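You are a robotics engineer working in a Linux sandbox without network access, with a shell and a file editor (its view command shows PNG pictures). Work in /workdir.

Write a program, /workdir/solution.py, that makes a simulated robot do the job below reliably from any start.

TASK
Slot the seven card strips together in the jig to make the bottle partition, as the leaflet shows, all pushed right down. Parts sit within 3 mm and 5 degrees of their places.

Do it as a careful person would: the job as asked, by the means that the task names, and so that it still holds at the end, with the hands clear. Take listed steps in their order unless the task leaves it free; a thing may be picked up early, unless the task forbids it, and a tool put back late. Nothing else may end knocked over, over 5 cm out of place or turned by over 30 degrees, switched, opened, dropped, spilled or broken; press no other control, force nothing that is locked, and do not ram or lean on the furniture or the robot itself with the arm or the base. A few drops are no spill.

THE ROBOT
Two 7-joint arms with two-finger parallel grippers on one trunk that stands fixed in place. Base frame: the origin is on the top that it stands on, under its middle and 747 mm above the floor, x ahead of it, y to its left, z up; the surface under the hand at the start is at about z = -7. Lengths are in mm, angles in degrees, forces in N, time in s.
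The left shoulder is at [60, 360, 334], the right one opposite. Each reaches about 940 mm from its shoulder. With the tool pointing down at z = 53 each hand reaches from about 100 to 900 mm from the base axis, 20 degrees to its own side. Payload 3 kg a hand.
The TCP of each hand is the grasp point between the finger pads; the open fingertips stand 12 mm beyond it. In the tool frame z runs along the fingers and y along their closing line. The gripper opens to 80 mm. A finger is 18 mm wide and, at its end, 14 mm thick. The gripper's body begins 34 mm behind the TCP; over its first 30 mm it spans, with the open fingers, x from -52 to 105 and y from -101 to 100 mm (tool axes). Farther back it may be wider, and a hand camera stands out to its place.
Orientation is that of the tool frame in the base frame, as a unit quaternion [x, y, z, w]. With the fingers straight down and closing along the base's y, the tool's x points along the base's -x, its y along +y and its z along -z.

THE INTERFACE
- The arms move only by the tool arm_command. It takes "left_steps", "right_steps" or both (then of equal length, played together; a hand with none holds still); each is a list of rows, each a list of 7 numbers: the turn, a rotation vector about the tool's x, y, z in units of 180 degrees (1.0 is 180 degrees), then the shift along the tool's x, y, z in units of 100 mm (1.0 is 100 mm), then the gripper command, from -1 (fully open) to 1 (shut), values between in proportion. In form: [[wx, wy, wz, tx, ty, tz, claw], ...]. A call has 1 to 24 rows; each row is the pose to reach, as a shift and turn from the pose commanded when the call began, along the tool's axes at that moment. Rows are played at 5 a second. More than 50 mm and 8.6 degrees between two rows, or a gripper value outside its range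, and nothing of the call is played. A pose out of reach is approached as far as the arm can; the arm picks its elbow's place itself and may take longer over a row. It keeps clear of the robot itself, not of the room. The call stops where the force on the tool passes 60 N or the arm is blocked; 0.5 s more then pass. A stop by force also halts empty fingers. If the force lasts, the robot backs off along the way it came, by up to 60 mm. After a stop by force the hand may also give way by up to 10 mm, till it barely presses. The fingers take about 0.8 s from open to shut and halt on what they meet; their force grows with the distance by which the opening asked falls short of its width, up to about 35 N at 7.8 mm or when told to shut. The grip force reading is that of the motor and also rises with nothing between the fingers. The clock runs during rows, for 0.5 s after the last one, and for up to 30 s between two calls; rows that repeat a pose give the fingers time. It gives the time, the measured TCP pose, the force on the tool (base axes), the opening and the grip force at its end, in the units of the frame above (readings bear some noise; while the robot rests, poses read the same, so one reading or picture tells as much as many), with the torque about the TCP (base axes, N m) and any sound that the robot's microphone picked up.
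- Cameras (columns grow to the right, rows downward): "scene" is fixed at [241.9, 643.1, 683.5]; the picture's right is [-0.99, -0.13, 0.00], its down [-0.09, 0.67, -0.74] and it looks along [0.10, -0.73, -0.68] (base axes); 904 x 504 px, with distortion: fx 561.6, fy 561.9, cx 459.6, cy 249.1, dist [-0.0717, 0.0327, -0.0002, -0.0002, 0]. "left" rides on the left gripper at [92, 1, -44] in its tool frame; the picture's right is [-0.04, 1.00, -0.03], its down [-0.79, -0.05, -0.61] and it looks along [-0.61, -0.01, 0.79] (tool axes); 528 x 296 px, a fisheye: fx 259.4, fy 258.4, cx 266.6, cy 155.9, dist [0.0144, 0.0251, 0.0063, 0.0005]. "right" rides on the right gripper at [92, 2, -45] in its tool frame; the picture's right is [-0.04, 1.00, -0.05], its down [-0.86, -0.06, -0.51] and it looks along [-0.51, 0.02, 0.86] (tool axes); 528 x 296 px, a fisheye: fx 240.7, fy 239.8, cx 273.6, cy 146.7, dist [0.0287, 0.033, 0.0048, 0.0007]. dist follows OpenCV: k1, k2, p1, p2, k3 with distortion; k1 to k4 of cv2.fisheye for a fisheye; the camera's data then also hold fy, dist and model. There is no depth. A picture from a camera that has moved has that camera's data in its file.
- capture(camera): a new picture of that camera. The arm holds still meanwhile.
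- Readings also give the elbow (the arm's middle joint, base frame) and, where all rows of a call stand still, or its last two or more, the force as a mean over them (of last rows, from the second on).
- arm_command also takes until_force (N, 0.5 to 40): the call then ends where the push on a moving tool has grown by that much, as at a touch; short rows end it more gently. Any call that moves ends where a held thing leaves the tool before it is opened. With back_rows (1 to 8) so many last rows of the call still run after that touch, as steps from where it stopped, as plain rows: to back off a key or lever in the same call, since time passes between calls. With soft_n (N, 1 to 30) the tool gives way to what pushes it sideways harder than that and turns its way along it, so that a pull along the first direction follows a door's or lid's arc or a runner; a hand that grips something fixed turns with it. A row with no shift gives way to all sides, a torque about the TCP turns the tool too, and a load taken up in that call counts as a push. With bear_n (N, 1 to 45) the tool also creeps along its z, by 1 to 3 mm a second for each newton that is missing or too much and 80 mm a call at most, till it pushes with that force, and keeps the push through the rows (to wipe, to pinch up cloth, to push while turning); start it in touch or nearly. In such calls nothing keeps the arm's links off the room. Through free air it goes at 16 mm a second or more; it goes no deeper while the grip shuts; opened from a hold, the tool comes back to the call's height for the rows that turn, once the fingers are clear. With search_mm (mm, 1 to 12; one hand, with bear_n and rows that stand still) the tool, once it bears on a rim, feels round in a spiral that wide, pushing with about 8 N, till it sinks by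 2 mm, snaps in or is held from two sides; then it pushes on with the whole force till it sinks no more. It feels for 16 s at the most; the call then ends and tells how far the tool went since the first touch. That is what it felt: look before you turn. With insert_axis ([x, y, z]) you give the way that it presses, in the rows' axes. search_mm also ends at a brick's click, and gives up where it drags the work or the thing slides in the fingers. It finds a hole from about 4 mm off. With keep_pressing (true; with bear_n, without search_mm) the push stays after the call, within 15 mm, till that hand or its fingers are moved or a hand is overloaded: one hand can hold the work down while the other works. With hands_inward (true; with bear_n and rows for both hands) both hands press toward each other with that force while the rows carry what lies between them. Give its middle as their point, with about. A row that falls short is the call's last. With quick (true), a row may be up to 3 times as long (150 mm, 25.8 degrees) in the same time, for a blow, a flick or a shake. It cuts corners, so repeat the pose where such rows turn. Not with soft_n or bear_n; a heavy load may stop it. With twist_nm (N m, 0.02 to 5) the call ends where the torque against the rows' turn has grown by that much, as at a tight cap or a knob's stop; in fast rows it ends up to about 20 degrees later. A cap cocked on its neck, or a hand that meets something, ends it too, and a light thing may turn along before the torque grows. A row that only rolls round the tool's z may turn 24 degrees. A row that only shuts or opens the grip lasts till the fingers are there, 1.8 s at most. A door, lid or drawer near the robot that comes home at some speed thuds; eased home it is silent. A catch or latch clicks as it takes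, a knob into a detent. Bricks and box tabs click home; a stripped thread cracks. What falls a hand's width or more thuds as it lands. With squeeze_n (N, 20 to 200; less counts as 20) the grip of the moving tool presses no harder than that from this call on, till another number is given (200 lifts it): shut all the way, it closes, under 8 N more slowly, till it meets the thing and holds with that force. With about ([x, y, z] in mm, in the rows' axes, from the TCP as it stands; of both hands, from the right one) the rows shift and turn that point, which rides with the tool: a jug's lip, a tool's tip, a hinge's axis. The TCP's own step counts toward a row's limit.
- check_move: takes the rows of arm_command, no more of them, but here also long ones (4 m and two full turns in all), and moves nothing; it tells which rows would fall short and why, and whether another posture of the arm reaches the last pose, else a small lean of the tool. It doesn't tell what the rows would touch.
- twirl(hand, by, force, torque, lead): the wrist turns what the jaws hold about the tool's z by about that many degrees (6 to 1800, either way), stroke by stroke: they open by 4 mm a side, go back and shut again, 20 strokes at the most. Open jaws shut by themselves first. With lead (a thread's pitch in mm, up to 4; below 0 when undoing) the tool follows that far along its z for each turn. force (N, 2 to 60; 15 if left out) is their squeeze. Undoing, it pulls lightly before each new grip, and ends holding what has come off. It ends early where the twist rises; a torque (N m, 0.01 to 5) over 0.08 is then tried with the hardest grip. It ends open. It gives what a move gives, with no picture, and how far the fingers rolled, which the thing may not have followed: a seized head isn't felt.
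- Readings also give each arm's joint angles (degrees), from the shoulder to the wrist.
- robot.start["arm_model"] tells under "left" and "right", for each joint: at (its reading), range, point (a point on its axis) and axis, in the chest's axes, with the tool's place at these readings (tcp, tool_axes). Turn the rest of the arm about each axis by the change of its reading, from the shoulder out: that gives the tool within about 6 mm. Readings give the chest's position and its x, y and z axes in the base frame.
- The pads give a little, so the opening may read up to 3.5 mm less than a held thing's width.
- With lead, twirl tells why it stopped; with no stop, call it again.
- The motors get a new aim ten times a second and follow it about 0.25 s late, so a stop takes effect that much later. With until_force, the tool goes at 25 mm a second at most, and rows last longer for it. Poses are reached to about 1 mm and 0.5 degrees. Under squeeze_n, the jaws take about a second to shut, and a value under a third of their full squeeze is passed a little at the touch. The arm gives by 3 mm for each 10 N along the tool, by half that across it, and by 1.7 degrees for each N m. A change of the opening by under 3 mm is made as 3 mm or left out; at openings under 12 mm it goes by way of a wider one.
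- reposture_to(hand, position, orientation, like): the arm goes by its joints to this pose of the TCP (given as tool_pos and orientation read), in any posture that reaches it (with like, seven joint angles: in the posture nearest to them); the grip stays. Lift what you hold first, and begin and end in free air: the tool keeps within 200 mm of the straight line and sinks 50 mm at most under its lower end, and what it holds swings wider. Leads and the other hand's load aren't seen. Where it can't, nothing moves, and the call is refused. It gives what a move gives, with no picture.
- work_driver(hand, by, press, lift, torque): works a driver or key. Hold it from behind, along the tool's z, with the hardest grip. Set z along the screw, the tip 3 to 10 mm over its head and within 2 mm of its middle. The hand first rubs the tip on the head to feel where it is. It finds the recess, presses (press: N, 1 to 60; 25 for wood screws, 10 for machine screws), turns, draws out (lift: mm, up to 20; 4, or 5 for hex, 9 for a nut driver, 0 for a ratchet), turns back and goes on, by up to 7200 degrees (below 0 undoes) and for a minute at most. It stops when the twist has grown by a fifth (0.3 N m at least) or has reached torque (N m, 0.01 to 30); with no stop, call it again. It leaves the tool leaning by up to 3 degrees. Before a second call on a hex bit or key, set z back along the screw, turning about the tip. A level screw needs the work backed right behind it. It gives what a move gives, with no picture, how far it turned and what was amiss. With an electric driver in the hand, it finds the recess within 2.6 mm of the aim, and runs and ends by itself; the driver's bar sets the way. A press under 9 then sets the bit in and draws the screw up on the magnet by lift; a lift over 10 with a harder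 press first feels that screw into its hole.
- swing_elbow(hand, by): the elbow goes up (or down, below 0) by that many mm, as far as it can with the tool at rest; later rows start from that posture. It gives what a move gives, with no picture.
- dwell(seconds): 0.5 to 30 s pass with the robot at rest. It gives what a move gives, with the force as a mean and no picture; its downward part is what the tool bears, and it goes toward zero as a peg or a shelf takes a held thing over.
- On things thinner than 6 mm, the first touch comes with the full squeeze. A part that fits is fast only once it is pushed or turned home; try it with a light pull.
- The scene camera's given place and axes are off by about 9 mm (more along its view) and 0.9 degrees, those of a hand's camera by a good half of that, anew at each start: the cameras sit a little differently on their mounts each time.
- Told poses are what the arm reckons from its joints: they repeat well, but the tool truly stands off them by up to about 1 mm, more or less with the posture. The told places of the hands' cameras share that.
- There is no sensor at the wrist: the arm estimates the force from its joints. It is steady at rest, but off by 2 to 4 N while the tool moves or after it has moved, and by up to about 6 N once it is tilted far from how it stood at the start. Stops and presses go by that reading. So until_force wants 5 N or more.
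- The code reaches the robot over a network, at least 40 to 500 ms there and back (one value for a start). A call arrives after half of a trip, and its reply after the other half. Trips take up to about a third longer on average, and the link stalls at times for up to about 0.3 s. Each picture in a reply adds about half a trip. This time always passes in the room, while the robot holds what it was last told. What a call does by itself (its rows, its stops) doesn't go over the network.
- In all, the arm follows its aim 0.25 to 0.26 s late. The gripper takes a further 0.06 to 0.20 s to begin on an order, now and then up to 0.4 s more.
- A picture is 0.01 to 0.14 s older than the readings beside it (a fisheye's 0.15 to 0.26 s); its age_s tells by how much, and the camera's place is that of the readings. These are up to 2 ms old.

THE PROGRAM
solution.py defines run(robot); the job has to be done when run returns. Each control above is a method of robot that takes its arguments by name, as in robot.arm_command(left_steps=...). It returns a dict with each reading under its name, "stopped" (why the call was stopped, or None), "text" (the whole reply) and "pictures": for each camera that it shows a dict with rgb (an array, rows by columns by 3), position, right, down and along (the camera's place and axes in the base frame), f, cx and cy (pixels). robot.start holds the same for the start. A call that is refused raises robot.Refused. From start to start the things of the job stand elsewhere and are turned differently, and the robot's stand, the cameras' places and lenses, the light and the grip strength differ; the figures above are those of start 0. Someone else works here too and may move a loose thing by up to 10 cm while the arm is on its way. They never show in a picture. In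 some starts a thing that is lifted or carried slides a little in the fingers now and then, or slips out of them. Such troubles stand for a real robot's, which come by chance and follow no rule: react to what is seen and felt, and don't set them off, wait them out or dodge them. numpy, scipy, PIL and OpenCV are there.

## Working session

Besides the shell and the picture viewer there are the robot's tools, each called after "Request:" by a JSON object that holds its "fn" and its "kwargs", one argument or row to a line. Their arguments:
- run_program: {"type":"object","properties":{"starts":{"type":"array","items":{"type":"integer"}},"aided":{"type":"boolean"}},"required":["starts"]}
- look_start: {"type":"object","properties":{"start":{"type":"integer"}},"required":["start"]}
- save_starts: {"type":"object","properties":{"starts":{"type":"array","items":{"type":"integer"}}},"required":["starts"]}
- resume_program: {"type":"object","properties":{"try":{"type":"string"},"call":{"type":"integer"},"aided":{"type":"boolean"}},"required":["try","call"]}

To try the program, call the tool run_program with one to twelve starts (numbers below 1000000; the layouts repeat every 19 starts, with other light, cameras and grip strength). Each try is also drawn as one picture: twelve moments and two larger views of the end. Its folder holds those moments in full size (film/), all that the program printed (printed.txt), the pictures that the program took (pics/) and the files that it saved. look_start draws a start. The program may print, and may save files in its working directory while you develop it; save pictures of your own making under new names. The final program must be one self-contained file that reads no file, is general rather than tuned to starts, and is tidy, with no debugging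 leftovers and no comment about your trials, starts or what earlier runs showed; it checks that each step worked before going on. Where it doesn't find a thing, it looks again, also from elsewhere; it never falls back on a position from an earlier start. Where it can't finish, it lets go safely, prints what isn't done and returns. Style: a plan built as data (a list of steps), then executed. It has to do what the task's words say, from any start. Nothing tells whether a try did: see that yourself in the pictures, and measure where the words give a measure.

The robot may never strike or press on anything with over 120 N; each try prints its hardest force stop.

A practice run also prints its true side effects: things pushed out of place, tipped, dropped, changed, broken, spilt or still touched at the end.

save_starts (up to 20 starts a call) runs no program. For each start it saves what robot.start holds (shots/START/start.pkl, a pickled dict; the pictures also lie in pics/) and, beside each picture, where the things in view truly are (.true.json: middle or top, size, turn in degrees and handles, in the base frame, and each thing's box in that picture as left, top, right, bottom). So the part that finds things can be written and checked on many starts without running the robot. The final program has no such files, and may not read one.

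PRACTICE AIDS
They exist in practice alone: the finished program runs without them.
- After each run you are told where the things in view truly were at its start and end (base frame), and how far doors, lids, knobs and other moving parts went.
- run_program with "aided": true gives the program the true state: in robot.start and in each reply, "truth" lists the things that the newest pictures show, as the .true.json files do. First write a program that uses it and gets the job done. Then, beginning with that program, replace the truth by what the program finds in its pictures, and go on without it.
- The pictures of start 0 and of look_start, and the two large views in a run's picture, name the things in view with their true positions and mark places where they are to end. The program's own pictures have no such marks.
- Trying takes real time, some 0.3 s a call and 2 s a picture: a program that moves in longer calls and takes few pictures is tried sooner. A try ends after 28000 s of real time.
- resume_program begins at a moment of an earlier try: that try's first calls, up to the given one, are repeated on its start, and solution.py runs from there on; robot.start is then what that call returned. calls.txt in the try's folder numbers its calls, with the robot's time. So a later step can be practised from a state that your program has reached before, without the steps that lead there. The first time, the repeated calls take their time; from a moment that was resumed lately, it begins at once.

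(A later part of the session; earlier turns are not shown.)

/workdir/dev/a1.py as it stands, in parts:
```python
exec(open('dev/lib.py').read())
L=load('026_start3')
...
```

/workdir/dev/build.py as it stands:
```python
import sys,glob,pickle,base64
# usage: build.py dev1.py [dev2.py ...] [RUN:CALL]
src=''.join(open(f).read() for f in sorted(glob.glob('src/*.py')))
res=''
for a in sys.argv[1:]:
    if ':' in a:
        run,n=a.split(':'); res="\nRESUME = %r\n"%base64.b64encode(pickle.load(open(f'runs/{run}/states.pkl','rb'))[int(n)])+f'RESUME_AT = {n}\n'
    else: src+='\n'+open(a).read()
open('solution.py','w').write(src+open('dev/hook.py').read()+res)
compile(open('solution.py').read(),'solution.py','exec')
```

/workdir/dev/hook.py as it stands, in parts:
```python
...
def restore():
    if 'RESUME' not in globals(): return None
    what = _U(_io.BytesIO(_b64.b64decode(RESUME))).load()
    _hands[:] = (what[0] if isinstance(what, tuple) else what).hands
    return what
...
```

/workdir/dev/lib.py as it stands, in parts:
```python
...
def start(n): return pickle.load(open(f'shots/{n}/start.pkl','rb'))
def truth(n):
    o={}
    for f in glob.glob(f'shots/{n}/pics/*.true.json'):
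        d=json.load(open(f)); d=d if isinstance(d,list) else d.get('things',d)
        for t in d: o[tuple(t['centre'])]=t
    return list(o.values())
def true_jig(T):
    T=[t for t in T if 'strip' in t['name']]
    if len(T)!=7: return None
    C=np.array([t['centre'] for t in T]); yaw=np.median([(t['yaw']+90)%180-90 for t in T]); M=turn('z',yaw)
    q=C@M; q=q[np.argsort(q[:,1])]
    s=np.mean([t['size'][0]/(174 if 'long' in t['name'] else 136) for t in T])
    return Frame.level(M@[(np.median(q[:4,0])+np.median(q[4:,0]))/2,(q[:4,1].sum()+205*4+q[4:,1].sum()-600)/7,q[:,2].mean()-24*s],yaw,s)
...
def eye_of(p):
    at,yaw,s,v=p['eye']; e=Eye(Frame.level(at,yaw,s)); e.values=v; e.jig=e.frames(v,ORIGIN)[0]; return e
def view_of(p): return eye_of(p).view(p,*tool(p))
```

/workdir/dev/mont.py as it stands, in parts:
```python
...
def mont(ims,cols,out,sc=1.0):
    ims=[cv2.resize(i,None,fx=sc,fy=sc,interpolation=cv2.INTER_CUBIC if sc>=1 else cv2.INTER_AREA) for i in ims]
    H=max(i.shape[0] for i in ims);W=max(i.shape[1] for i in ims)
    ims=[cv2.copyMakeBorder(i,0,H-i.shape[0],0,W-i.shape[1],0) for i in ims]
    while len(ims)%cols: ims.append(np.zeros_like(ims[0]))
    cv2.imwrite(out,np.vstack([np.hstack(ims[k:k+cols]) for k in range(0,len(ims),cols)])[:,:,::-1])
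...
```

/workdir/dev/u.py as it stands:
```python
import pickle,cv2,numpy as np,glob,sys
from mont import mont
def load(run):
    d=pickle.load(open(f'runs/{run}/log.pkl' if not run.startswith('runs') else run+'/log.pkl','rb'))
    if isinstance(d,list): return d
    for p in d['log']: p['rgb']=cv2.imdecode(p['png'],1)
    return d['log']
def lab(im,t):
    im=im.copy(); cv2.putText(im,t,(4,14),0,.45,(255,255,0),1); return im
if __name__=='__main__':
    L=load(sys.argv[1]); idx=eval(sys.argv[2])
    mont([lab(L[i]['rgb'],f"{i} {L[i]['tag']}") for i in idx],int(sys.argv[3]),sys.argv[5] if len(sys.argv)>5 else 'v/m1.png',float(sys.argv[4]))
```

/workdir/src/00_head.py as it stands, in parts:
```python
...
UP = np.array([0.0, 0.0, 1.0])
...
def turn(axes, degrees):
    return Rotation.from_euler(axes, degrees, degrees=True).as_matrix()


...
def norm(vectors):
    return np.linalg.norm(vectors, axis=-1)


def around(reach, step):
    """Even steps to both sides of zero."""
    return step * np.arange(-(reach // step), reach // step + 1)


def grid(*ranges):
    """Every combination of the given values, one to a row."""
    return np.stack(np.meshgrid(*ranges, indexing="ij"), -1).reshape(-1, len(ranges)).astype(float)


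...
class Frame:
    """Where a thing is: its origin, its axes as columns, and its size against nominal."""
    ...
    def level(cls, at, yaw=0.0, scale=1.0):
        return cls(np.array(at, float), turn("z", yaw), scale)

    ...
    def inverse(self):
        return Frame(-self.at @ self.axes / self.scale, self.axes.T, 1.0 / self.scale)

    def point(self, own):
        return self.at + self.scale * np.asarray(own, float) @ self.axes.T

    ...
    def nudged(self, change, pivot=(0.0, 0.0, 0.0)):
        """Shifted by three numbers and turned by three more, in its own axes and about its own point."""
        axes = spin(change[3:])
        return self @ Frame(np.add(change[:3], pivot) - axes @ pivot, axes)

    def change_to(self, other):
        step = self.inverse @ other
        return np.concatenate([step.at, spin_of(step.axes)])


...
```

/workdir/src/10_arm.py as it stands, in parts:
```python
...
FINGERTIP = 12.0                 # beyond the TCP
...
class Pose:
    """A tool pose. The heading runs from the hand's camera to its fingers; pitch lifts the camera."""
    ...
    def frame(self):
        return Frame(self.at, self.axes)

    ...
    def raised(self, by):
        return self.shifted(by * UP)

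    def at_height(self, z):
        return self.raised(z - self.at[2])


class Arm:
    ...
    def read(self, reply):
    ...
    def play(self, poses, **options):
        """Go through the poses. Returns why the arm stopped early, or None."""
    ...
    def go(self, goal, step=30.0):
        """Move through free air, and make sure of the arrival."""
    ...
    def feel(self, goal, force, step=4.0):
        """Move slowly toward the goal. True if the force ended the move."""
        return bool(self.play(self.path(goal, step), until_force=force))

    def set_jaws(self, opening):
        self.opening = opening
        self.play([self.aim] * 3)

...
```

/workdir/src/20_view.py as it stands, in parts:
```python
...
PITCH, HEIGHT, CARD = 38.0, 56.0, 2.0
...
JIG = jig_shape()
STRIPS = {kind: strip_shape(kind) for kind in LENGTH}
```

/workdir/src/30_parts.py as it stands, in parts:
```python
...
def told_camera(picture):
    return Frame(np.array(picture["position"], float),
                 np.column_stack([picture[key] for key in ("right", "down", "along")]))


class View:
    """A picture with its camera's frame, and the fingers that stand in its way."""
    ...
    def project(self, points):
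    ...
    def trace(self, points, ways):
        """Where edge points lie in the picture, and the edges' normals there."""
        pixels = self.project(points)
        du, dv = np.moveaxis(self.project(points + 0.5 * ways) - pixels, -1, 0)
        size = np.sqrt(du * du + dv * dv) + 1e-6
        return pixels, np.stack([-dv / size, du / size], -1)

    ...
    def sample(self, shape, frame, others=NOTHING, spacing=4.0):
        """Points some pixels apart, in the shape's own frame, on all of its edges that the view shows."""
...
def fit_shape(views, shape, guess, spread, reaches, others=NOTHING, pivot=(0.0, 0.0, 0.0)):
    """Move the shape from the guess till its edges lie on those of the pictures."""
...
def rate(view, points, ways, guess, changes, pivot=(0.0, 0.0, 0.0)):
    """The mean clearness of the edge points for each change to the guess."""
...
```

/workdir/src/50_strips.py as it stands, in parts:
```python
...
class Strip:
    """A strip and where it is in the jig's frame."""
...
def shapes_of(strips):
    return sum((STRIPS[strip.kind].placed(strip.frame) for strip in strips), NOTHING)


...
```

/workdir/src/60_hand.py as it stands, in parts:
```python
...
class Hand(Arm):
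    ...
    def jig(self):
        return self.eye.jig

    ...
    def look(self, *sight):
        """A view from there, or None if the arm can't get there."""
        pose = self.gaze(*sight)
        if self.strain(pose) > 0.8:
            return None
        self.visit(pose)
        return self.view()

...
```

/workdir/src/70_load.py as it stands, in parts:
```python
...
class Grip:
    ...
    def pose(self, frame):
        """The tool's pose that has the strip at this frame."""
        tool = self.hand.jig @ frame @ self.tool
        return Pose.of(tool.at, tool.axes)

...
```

View /workdir/v/m1.png

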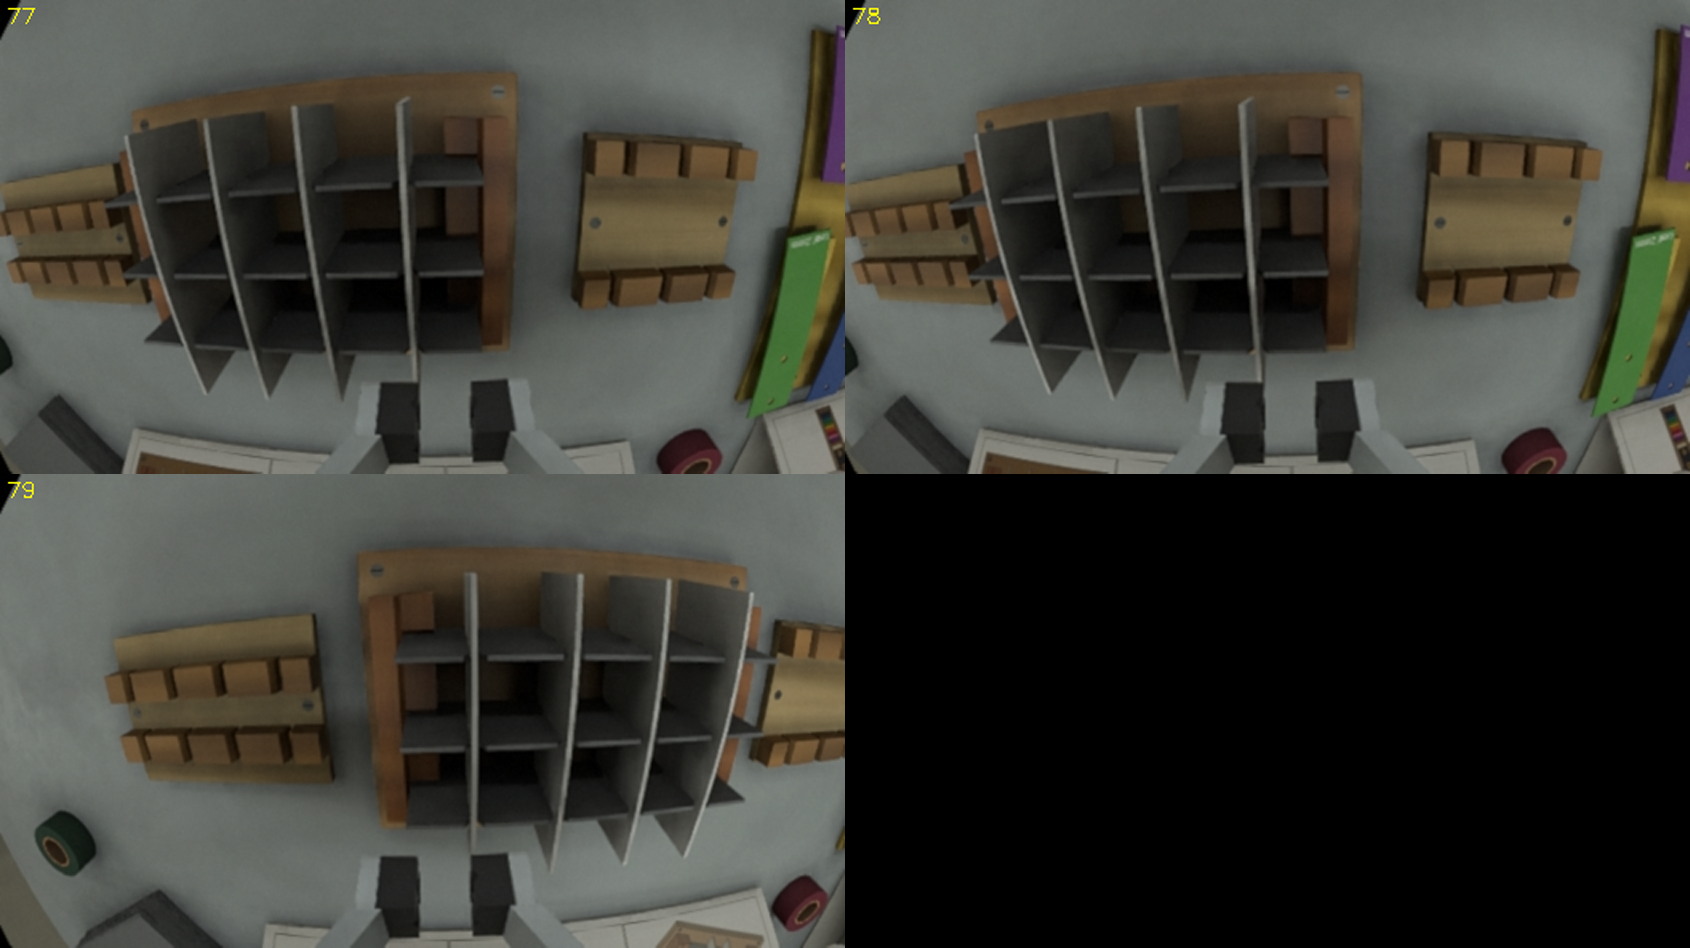

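```bash
cd /workdir && cat > dev/a2.py <<'EOF'
import re,sys
for run in sys.argv[1:]:
    L=open(f'runs/{run}/trace.txt').read().split('\n')
    cur=None
    for i,l in enumerate(L):
        if '# plan' in l: plan=l
        if 'CHECKPOINT' in l and 'entry' in l:
            print(); print(run[-7:],re.sub(r'\s+',' ',plan[10:]),end=':\n   ')
        if '# down' in l and 'short' in plan:
            m=re.search(r'F\[(\S+) (\S+) (\S+)\](?:.* t(\d+))?',L[i-1])
            print('%.0f:%.0f'%(float(l.split()[2]),float(m[3]))+('/'+m[4] if m[4] and m[4]!='0' else ''),end=' ')
EOF
python3 dev/a2.py 026_start0 026_start2 026_start3 | grep -A1 short | grep -v '^--'
```

```text
_start0 short [ 0.47 -188.27 24.43] left 19.0 0.0 False 0:
   55:0 49:0 44:2/3 38:1 28:3 25:2 22:1 19:3 16:5 11:7/2 5:7/1 1:12/1 1:29/1 
_start0 short [ 0.47 -154.35 24.46] left 19.0 0.0 False 0:
   55:-1 49:1 44:3 37:1/1 29:4/1 20:6/1 17:4/1 11:4/1 5:4/1 1:10 1:27 
_start0 short [ 0.45 -222.1 24.39] left 19.0 0.0 False 0:
   55:1/1 50:-0/1 46:7 40:10 34:9 27:8/1 24:9/1 20:10/1 17:8/1 12:10/1 5:8/1 1:12/1 1:29/1 
_start0 short [ 0.47 -256.1 24.42] left 19.0 0.0 False 0:
   55:1 49:2 44:3 38:3 29:5 20:6 17:3 10:4 5:5 0:10 0:25/1 
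_start2 short [ 0.19 -163.61 24.71] right 19.0 0.0 False 180:
   55:1 50:-1 44:4/3 38:3 30:3 20:3/1 17:4 14:4 8:5 2:6/1 1:17/1 0:29/1 
_start2 short [ 0.24 -197.34 24.65] right 19.0 0.0 False 0:
   56:1 49:0 44:4 39:4 30:4 23:6 18:2 15:4 10:6 4:5 1:13 0:25 
_start2 short [ 0.31 -231.67 24.55] right 19.0 0.0 False 180:
   55:-2 49:-1 45:4 39:5 31:7 24:5 20:6 17:5 14:6 9:6/1 2:6/1 0:17/1 0:24/1 
_start2 short [ 0.31 -265.62 24.6 ] left 19.0 0.0 False 0:
   55:0 49:1 44:3 38:5 29:5 20:5 16:4 13:3 7:5 2:4 -0:16 -0:28 
_start3 short [ 0.19 -154.91 25.13] right 19.0 0.0 False 0:
   55:-2 50:2 49:11 45:11/1 40:12/1 36:11/2 31:11/2 26:12/2 22:7/3 18:7/3 17:11/3 13:13/3 10:12/3 6:13/3 2:14/3 2:23/3 
_start3 short [ 0.17 -189.01 24.45] left 19.0 0.0 False 0:
   55:-2 49:-0 47:10 44:17/5 42:16/1 39:17/1 37:19/1 34:18/1 32:18/2 30:17/2 28:17/2 26:17/2 24:22/2 21:17/2 19:20/1 17:19/2 15:19/2 12:17/2 10:17/3 6:14/3 3:16/3 2:21/3 2:24/3 
_start3 short [ 0.25 -222.79 24.29] right 19.0 0.0 False 180:
   54:-1 51:3 48:8/1 43:11/1 38:10/1 34:11/2 30:10/2 25:9/2 19:7/2 18:10/4 15:9/2 10:12/2 5:8/3 3:17/2 2:21/2 
_start3 short [ 0.29 -256.8 24.12] left 19.0 0.0 False 0:
   54:-2 49:-3 46:5/1 44:13/1 41:14/1 38:15/1 36:17/1 33:17/2 30:18/2 27:17/2 24:16/2 21:17/2 19:19/3 18:18/3 15:17/3 12:18/3 10:17/3 7:18/3 5:18/4 2:19/4 2:21/3 
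```

```bash
cd /workdir && cat > dev/a3.py <<'EOF'
exec(open('dev/lib.py').read())
PLACES = [Strip("long", Frame.level([x, 0.0, HEIGHT / 2], 90.0)) for x in (PITCH, 0.0, -PITCH)] + [Strip("short", Frame.level([0.0, y * PITCH, HEIGHT / 2])) for y in (0.5, -0.5, 1.5, -1.5)]
def measure(views,strip,others):
    obstacles=JIG+shapes_of(others)
    changes=grid(0,around(1,.5),np.arange(-1,9,.5),0,around(4,1),0)
    w=sum(rate(v,*v.sample(STRIPS[strip.kind],strip.frame,obstacles),strip.frame,changes) for v in views)
    g=strip.frame.nudged(changes[w.argmax()])
    return fit_shape(views,STRIPS[strip.kind],g,(1,1,1,1.5,1,.5),(2,2,1.5),obstacles),w.max()/len(views)
for run in sys.argv[1:]:
    L=load(run); P=[p for p in L if p['tag']=='final']; V=[view_of(p) for p in P]
    e=eye_of(P[0]); T=[t for t in P[0]['truth'] if 'strip' in t['name']]
    print(run)
    for s in PLACES:
        f,w=measure(V,s,[o for o in PLACES if o is not s])
        t=min([t for t in T if s.kind in t['name']],key=lambda t:norm(e.jig.inverse.point(t['centre'])-s.frame.at))
        print(s.kind[0],s.frame.change_to(f.frame),'%.2f %.2f'%(w,f.support),'true',s.frame.inverse.point(e.jig.inverse.point(t['centre'])),t['tilt'])
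EOF
python3 dev/a3.py 026_start0 026_start2 026_start3
```

```text
026_start0
l [-0.52 -0.49  0.03 -0.19  0.06 -0.05] 0.67 0.70 true [ 0.01 -0.57  0.44] 0
l [-0.45 -0.1   1.02 -0.22  0.21 -0.16] 0.66 0.82 true [-0.15 -0.4   0.42] 0
l [-0.18 -0.61  4.2   1.46  0.06  0.04] 0.65 0.78 true [-0.06 -1.21  0.39] 2
s [ 0.48 -0.32  0.37 -0.14 -0.05  0.08] 0.79 0.88 true [ 0.93 -0.43  0.42] 0
s [ 0.52 -0.6   0.27 -0.31 -0.03 -0.15] 0.80 0.80 true [ 1.09 -0.6   0.41] 0
s [ 0.71 -0.09  0.17 -0.19  0.35 -0.09] 0.81 0.76 true [ 0.78 -0.26  0.43] 0
s [ 0.68 -0.69  0.08 -0.61  0.16  0.04] 0.79 0.82 true [ 1.24 -0.76  0.4 ] 0
026_start2
l [-0.2   1.11 -0.66 -0.27 -0.66  0.13] 0.60 0.62 true [-1.   -0.02  0.56] 2
l [ 0.01  0.3   0.78 -0.25 -1.18  0.21] 0.61 0.61 true [-0.78 -1.29  0.52] 0
l [ 0.05 -0.58  0.22  1.04 -1.43 -0.11] 0.55 0.48 true [-0.46 -1.52  0.48] 2
s [-0.2  -0.63  1.27 -0.08  0.68  0.22] 0.75 0.83 true [ 0.93 -0.84  1.56] 1
s [ 0.34 -0.58  0.66 -0.16 -0.21 -0.08] 0.76 0.92 true [ 0.61 -0.62  1.57] 0
s [-0.78 -0.61  1.44 -0.55  1.07 -0.02] 0.74 0.80 true [ 1.24 -1.07  1.55] 1
s [ 0.47 -0.9  -0.16 -0.43  0.15 -0.03] 0.79 0.91 true [ 1.33 -0.49  0.53] 0
026_start3
l [-0.49 -0.55  0.34  0.13  0.01  0.  ] 0.66 0.70 true [-0.51  0.01  0.71] 0
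l [-0.52 -0.49  0.74  0.62 -0.02 -0.02] 0.65 0.85 true [-0.43  0.29  0.71] 1
l [-0.29 -1.35  6.45  0.05 -0.41  0.05] 0.58 0.67 true [-0.29 -0.44  0.71] 3
s [ 0.68 -0.66  1.84 -0.51  0.29  0.35] 0.80 0.91 true [ 0.81 -1.24  1.71] 1
s [ 0.86 -0.44  2.29  0.19  0.82 -0.13] 0.79 0.91 true [ 0.68 -0.52  2.72] 1
s [ 1.15 -0.71  4.15 -0.43  3.06 -0.12] 0.78 0.89 true [ 0.9  -0.96  4.73] 3
s [ 1.14 -0.7   2.25  0.91  1.33 -0.12] 0.80 0.88 true [ 0.59 -0.8   2.72] 2
```

```bash
cd /workdir && cat > dev/x5.py <<'EOF'
PLACES = [Strip("long", Frame.level([x, 0.0, HEIGHT / 2], 90.0)) for x in (PITCH, 0.0, -PITCH)] + [Strip("short", Frame.level([0.0, y * PITCH, HEIGHT / 2])) for y in (0.5, -0.5, 1.5, -1.5)]
def measure(views,strip,others):
    obstacles=JIG+shapes_of(others)
    changes=grid(0,around(1,.5),np.arange(-1,9,.5),0,around(4,1),0)
    w=sum(rate(v,*v.sample(STRIPS[strip.kind],strip.frame,obstacles),strip.frame,changes) for v in views)
    g=strip.frame.nudged(changes[w.argmax()])
    return fit_shape(views,STRIPS[strip.kind],g,(1,1,1,1.5,1,.5),(2,2,1.5),obstacles)
def show(hand,label):
    V=[hand.look(30.0 * UP, 0, 20, 175, aside) for aside in (70,-70)]
    print(label,' '.join('%.1f/%.1f'%tuple(s.frame.change_to(measure(V,s,[o for o in PLACES if o is not s]).frame)[[2,4]]) for s in PLACES[3:]))
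def run(robot):
    job,grip,wanted=restore(); hand=grip.hand
    hand.set_jaws(0.0)
    show(hand,'before')
    for force,xs in ((20,(0,)),(35,(0,)),(35,(-38,38))):
        for s in PLACES[3:]:
            for x in xs:
                at = hand.jig.point(s.frame.point([x, 0.0, HEIGHT / 2])) + FINGERTIP * UP
                flush=Pose(at,hand.jig.yaw)
                hand.go(flush.at_height(hand.aim.at[2])); hand.go(flush.raised(12))
                hand.feel(flush.raised(-2.0), 6.0, 1.5)
                h0=hand.pose.at[2]-flush.at[2]; f0=hand.force[2]
                hand.play([hand.aim]*10,bear_n=force)
                print('%.1f(%.0f)>%.1f(%.0f)'%(h0,f0,hand.pose.at[2]-flush.at[2],hand.force[2]),end='; ')
                hand.aim=replace(hand.aim,at=hand.pose.at)
                hand.go(flush.raised(14))
        show(hand,f'\nafter {force} {xs}')
    robot.dwell(seconds=30); show(hand,'later')
EOF
python3 dev/build.py dev/x5.py 026_start3:446
```

```text
(no output)
```

Request:
{"fn": "resume_program", "kwargs": {
  "try": "026_start3",
  "call": 446,
  "aided": true
}}

```text
start 3: the program ran to its end; ended at 1078 s after 132 calls; force stops 0; side effects: none; picture: runs/027_start3/film.png
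truly, at the start (base frame, mm): long strip middle [375.0, 314.0, 34.0], turned -3.0 degrees; long strip middle [373.0, 280.0, 34.0], turned -3.0 degrees; long strip middle [371.0, 246.0, 34.0], turned -3.0 degrees; short strip middle [355.0, -74.0, 34.0], turned -3.0 degrees; short strip middle [354.0, -108.0, 34.0], turned -3.0 degrees; short strip middle [352.0, -141.0, 34.0], turned -3.0 degrees; short strip middle [350.0, -175.0, 34.0], turned -3.0 degrees; leaflet middle [645.0, 66.0, 134.0], turned -93.0 degrees; green swatch middle [465.0, 407.0, 17.0], turned -85.0 degrees; purple swatch middle [299.0, 425.0, 17.0], turned -93.0 degrees; spine cloth roll middle [593.0, 350.0, 11.0], turned -103.0 degrees; blue swatch middle [456.0, 493.0, 17.0], turned -93.0 degrees; cut board pile middle [606.0, -298.0, 15.0], turned 118.0 degrees; cream swatch middle [269.0, 501.0, 17.0], turned -91.0 degrees; orange swatch middle [460.0, 565.0, 17.0], turned -93.0 degrees; red swatch middle [294.0, 584.0, 17.0], turned -103.0 degrees
truly, at the end (base frame, mm): long strip middle [326.0, 82.0, 38.0], turned 87.0 degrees; long strip middle [363.0, 80.0, 38.0], turned 87.0 degrees; long strip middle [401.0, 78.0, 38.0], turned 87.0 degrees; short strip middle [364.0, 99.0, 38.0], turned -3.0 degrees; short strip middle [362.0, 62.0, 38.0], turned -3.0 degrees; short strip middle [366.0, 137.0, 38.0], turned 177.0 degrees; short strip middle [360.0, 24.0, 38.0], turned -3.0 degrees; leaflet middle [645.0, 66.0, 134.0], turned -93.0 degrees; spine cloth roll middle [458.0, -329.0, 11.0], turned -104.0 degrees; cut board pile middle [606.0, -298.0, 15.0], turned 118.0 degrees; spine cloth roll middle [593.0, 350.0, 11.0], turned -103.0 degrees; green swatch middle [465.0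, 407.0, 17.0], turned -85.0 degrees; purple swatch middle [299.0, 425.0, 17.0], turned -93.0 degrees
before 2.1/0.4 2.6/0.8 4.8/3.5 4.7/3.1
1.8(-1)>0.5(20); 2.4(-1)>1.7(20); 4.6(-1)>0.4(22); 4.9(-0)>2.0(22); 
after 20 (0,) 1.4/0.3 2.2/0.9 2.4/1.7 2.5/1.3
1.6(-1)>-0.0(35); 3.1(-1)>0.4(35); 0.8(-2)>0.1(36); 3.3(-0)>0.5(34); 
after 35 (0,) 0.8/0.3 0.8/0.2 0.8/0.3 1.0/0.5
0.6(-2)>0.2(36); 0.8(-1)>-0.0(36); 1.1(0)>0.2(33); 0.5(-1)>0.1(34); 0.7(-1)>0.3(35); 0.4(-1)>-0.1(35); 1.3(-1)>0.3(37); 0.6(-1)>0.3(34); 
after 35 (-38, 38) 0.8/0.1 0.8/0.0 0.6/0.1 0.7/0.0
later 0.7/0.0 0.7/0.0 0.4/0.0 0.6/-0.1

END l-37,0,29/2 l0,0,29/0 l38,-1,29/1 s0,19,29/0 s0,-18,29/1 s0,57,29/0 s0,-57,29/1
real 282 cpu 2
```

```bash
cd /workdir && cat > dev/a4.py <<'EOF'
exec(open('dev/lib.py').read())
ims=[]
for n in range(0,40):
    if n%2 and n>8: continue
    s=start(n); p=s['pictures']['scene']; v=View(p,told_camera(p))
    t=[t for t in truth(n) if t['name']=='leaflet']
    J=true_jig(truth(n))
    if not t: continue
    t=min(t,key=lambda t:abs(t['centre'][1]))
    M=turn('z',t['yaw']); c=np.array(t['centre'])
    ex=M[:,0]; ey=M[:,1]*np.sin(np.radians(33))+UP*np.cos(np.radians(33))
    xs=np.arange(-190,190,1.2); ys=np.arange(150,-150,-1.2)
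    P=c+xs[None,:,None]*ex+ys[:,None,None]*ey
    im=cv2.remap(p['rgb'],v.project(P).astype(np.float32),None,cv2.INTER_CUBIC)
    im=np.clip(im*(230/np.percentile(im,90)),0,255).astype(np.uint8)
    ims.append(lab(im,str(n)))
mont(ims,6,'v/m1.png',1.0)
EOF
python3 dev/a4.py
```

```text
(no output)
```

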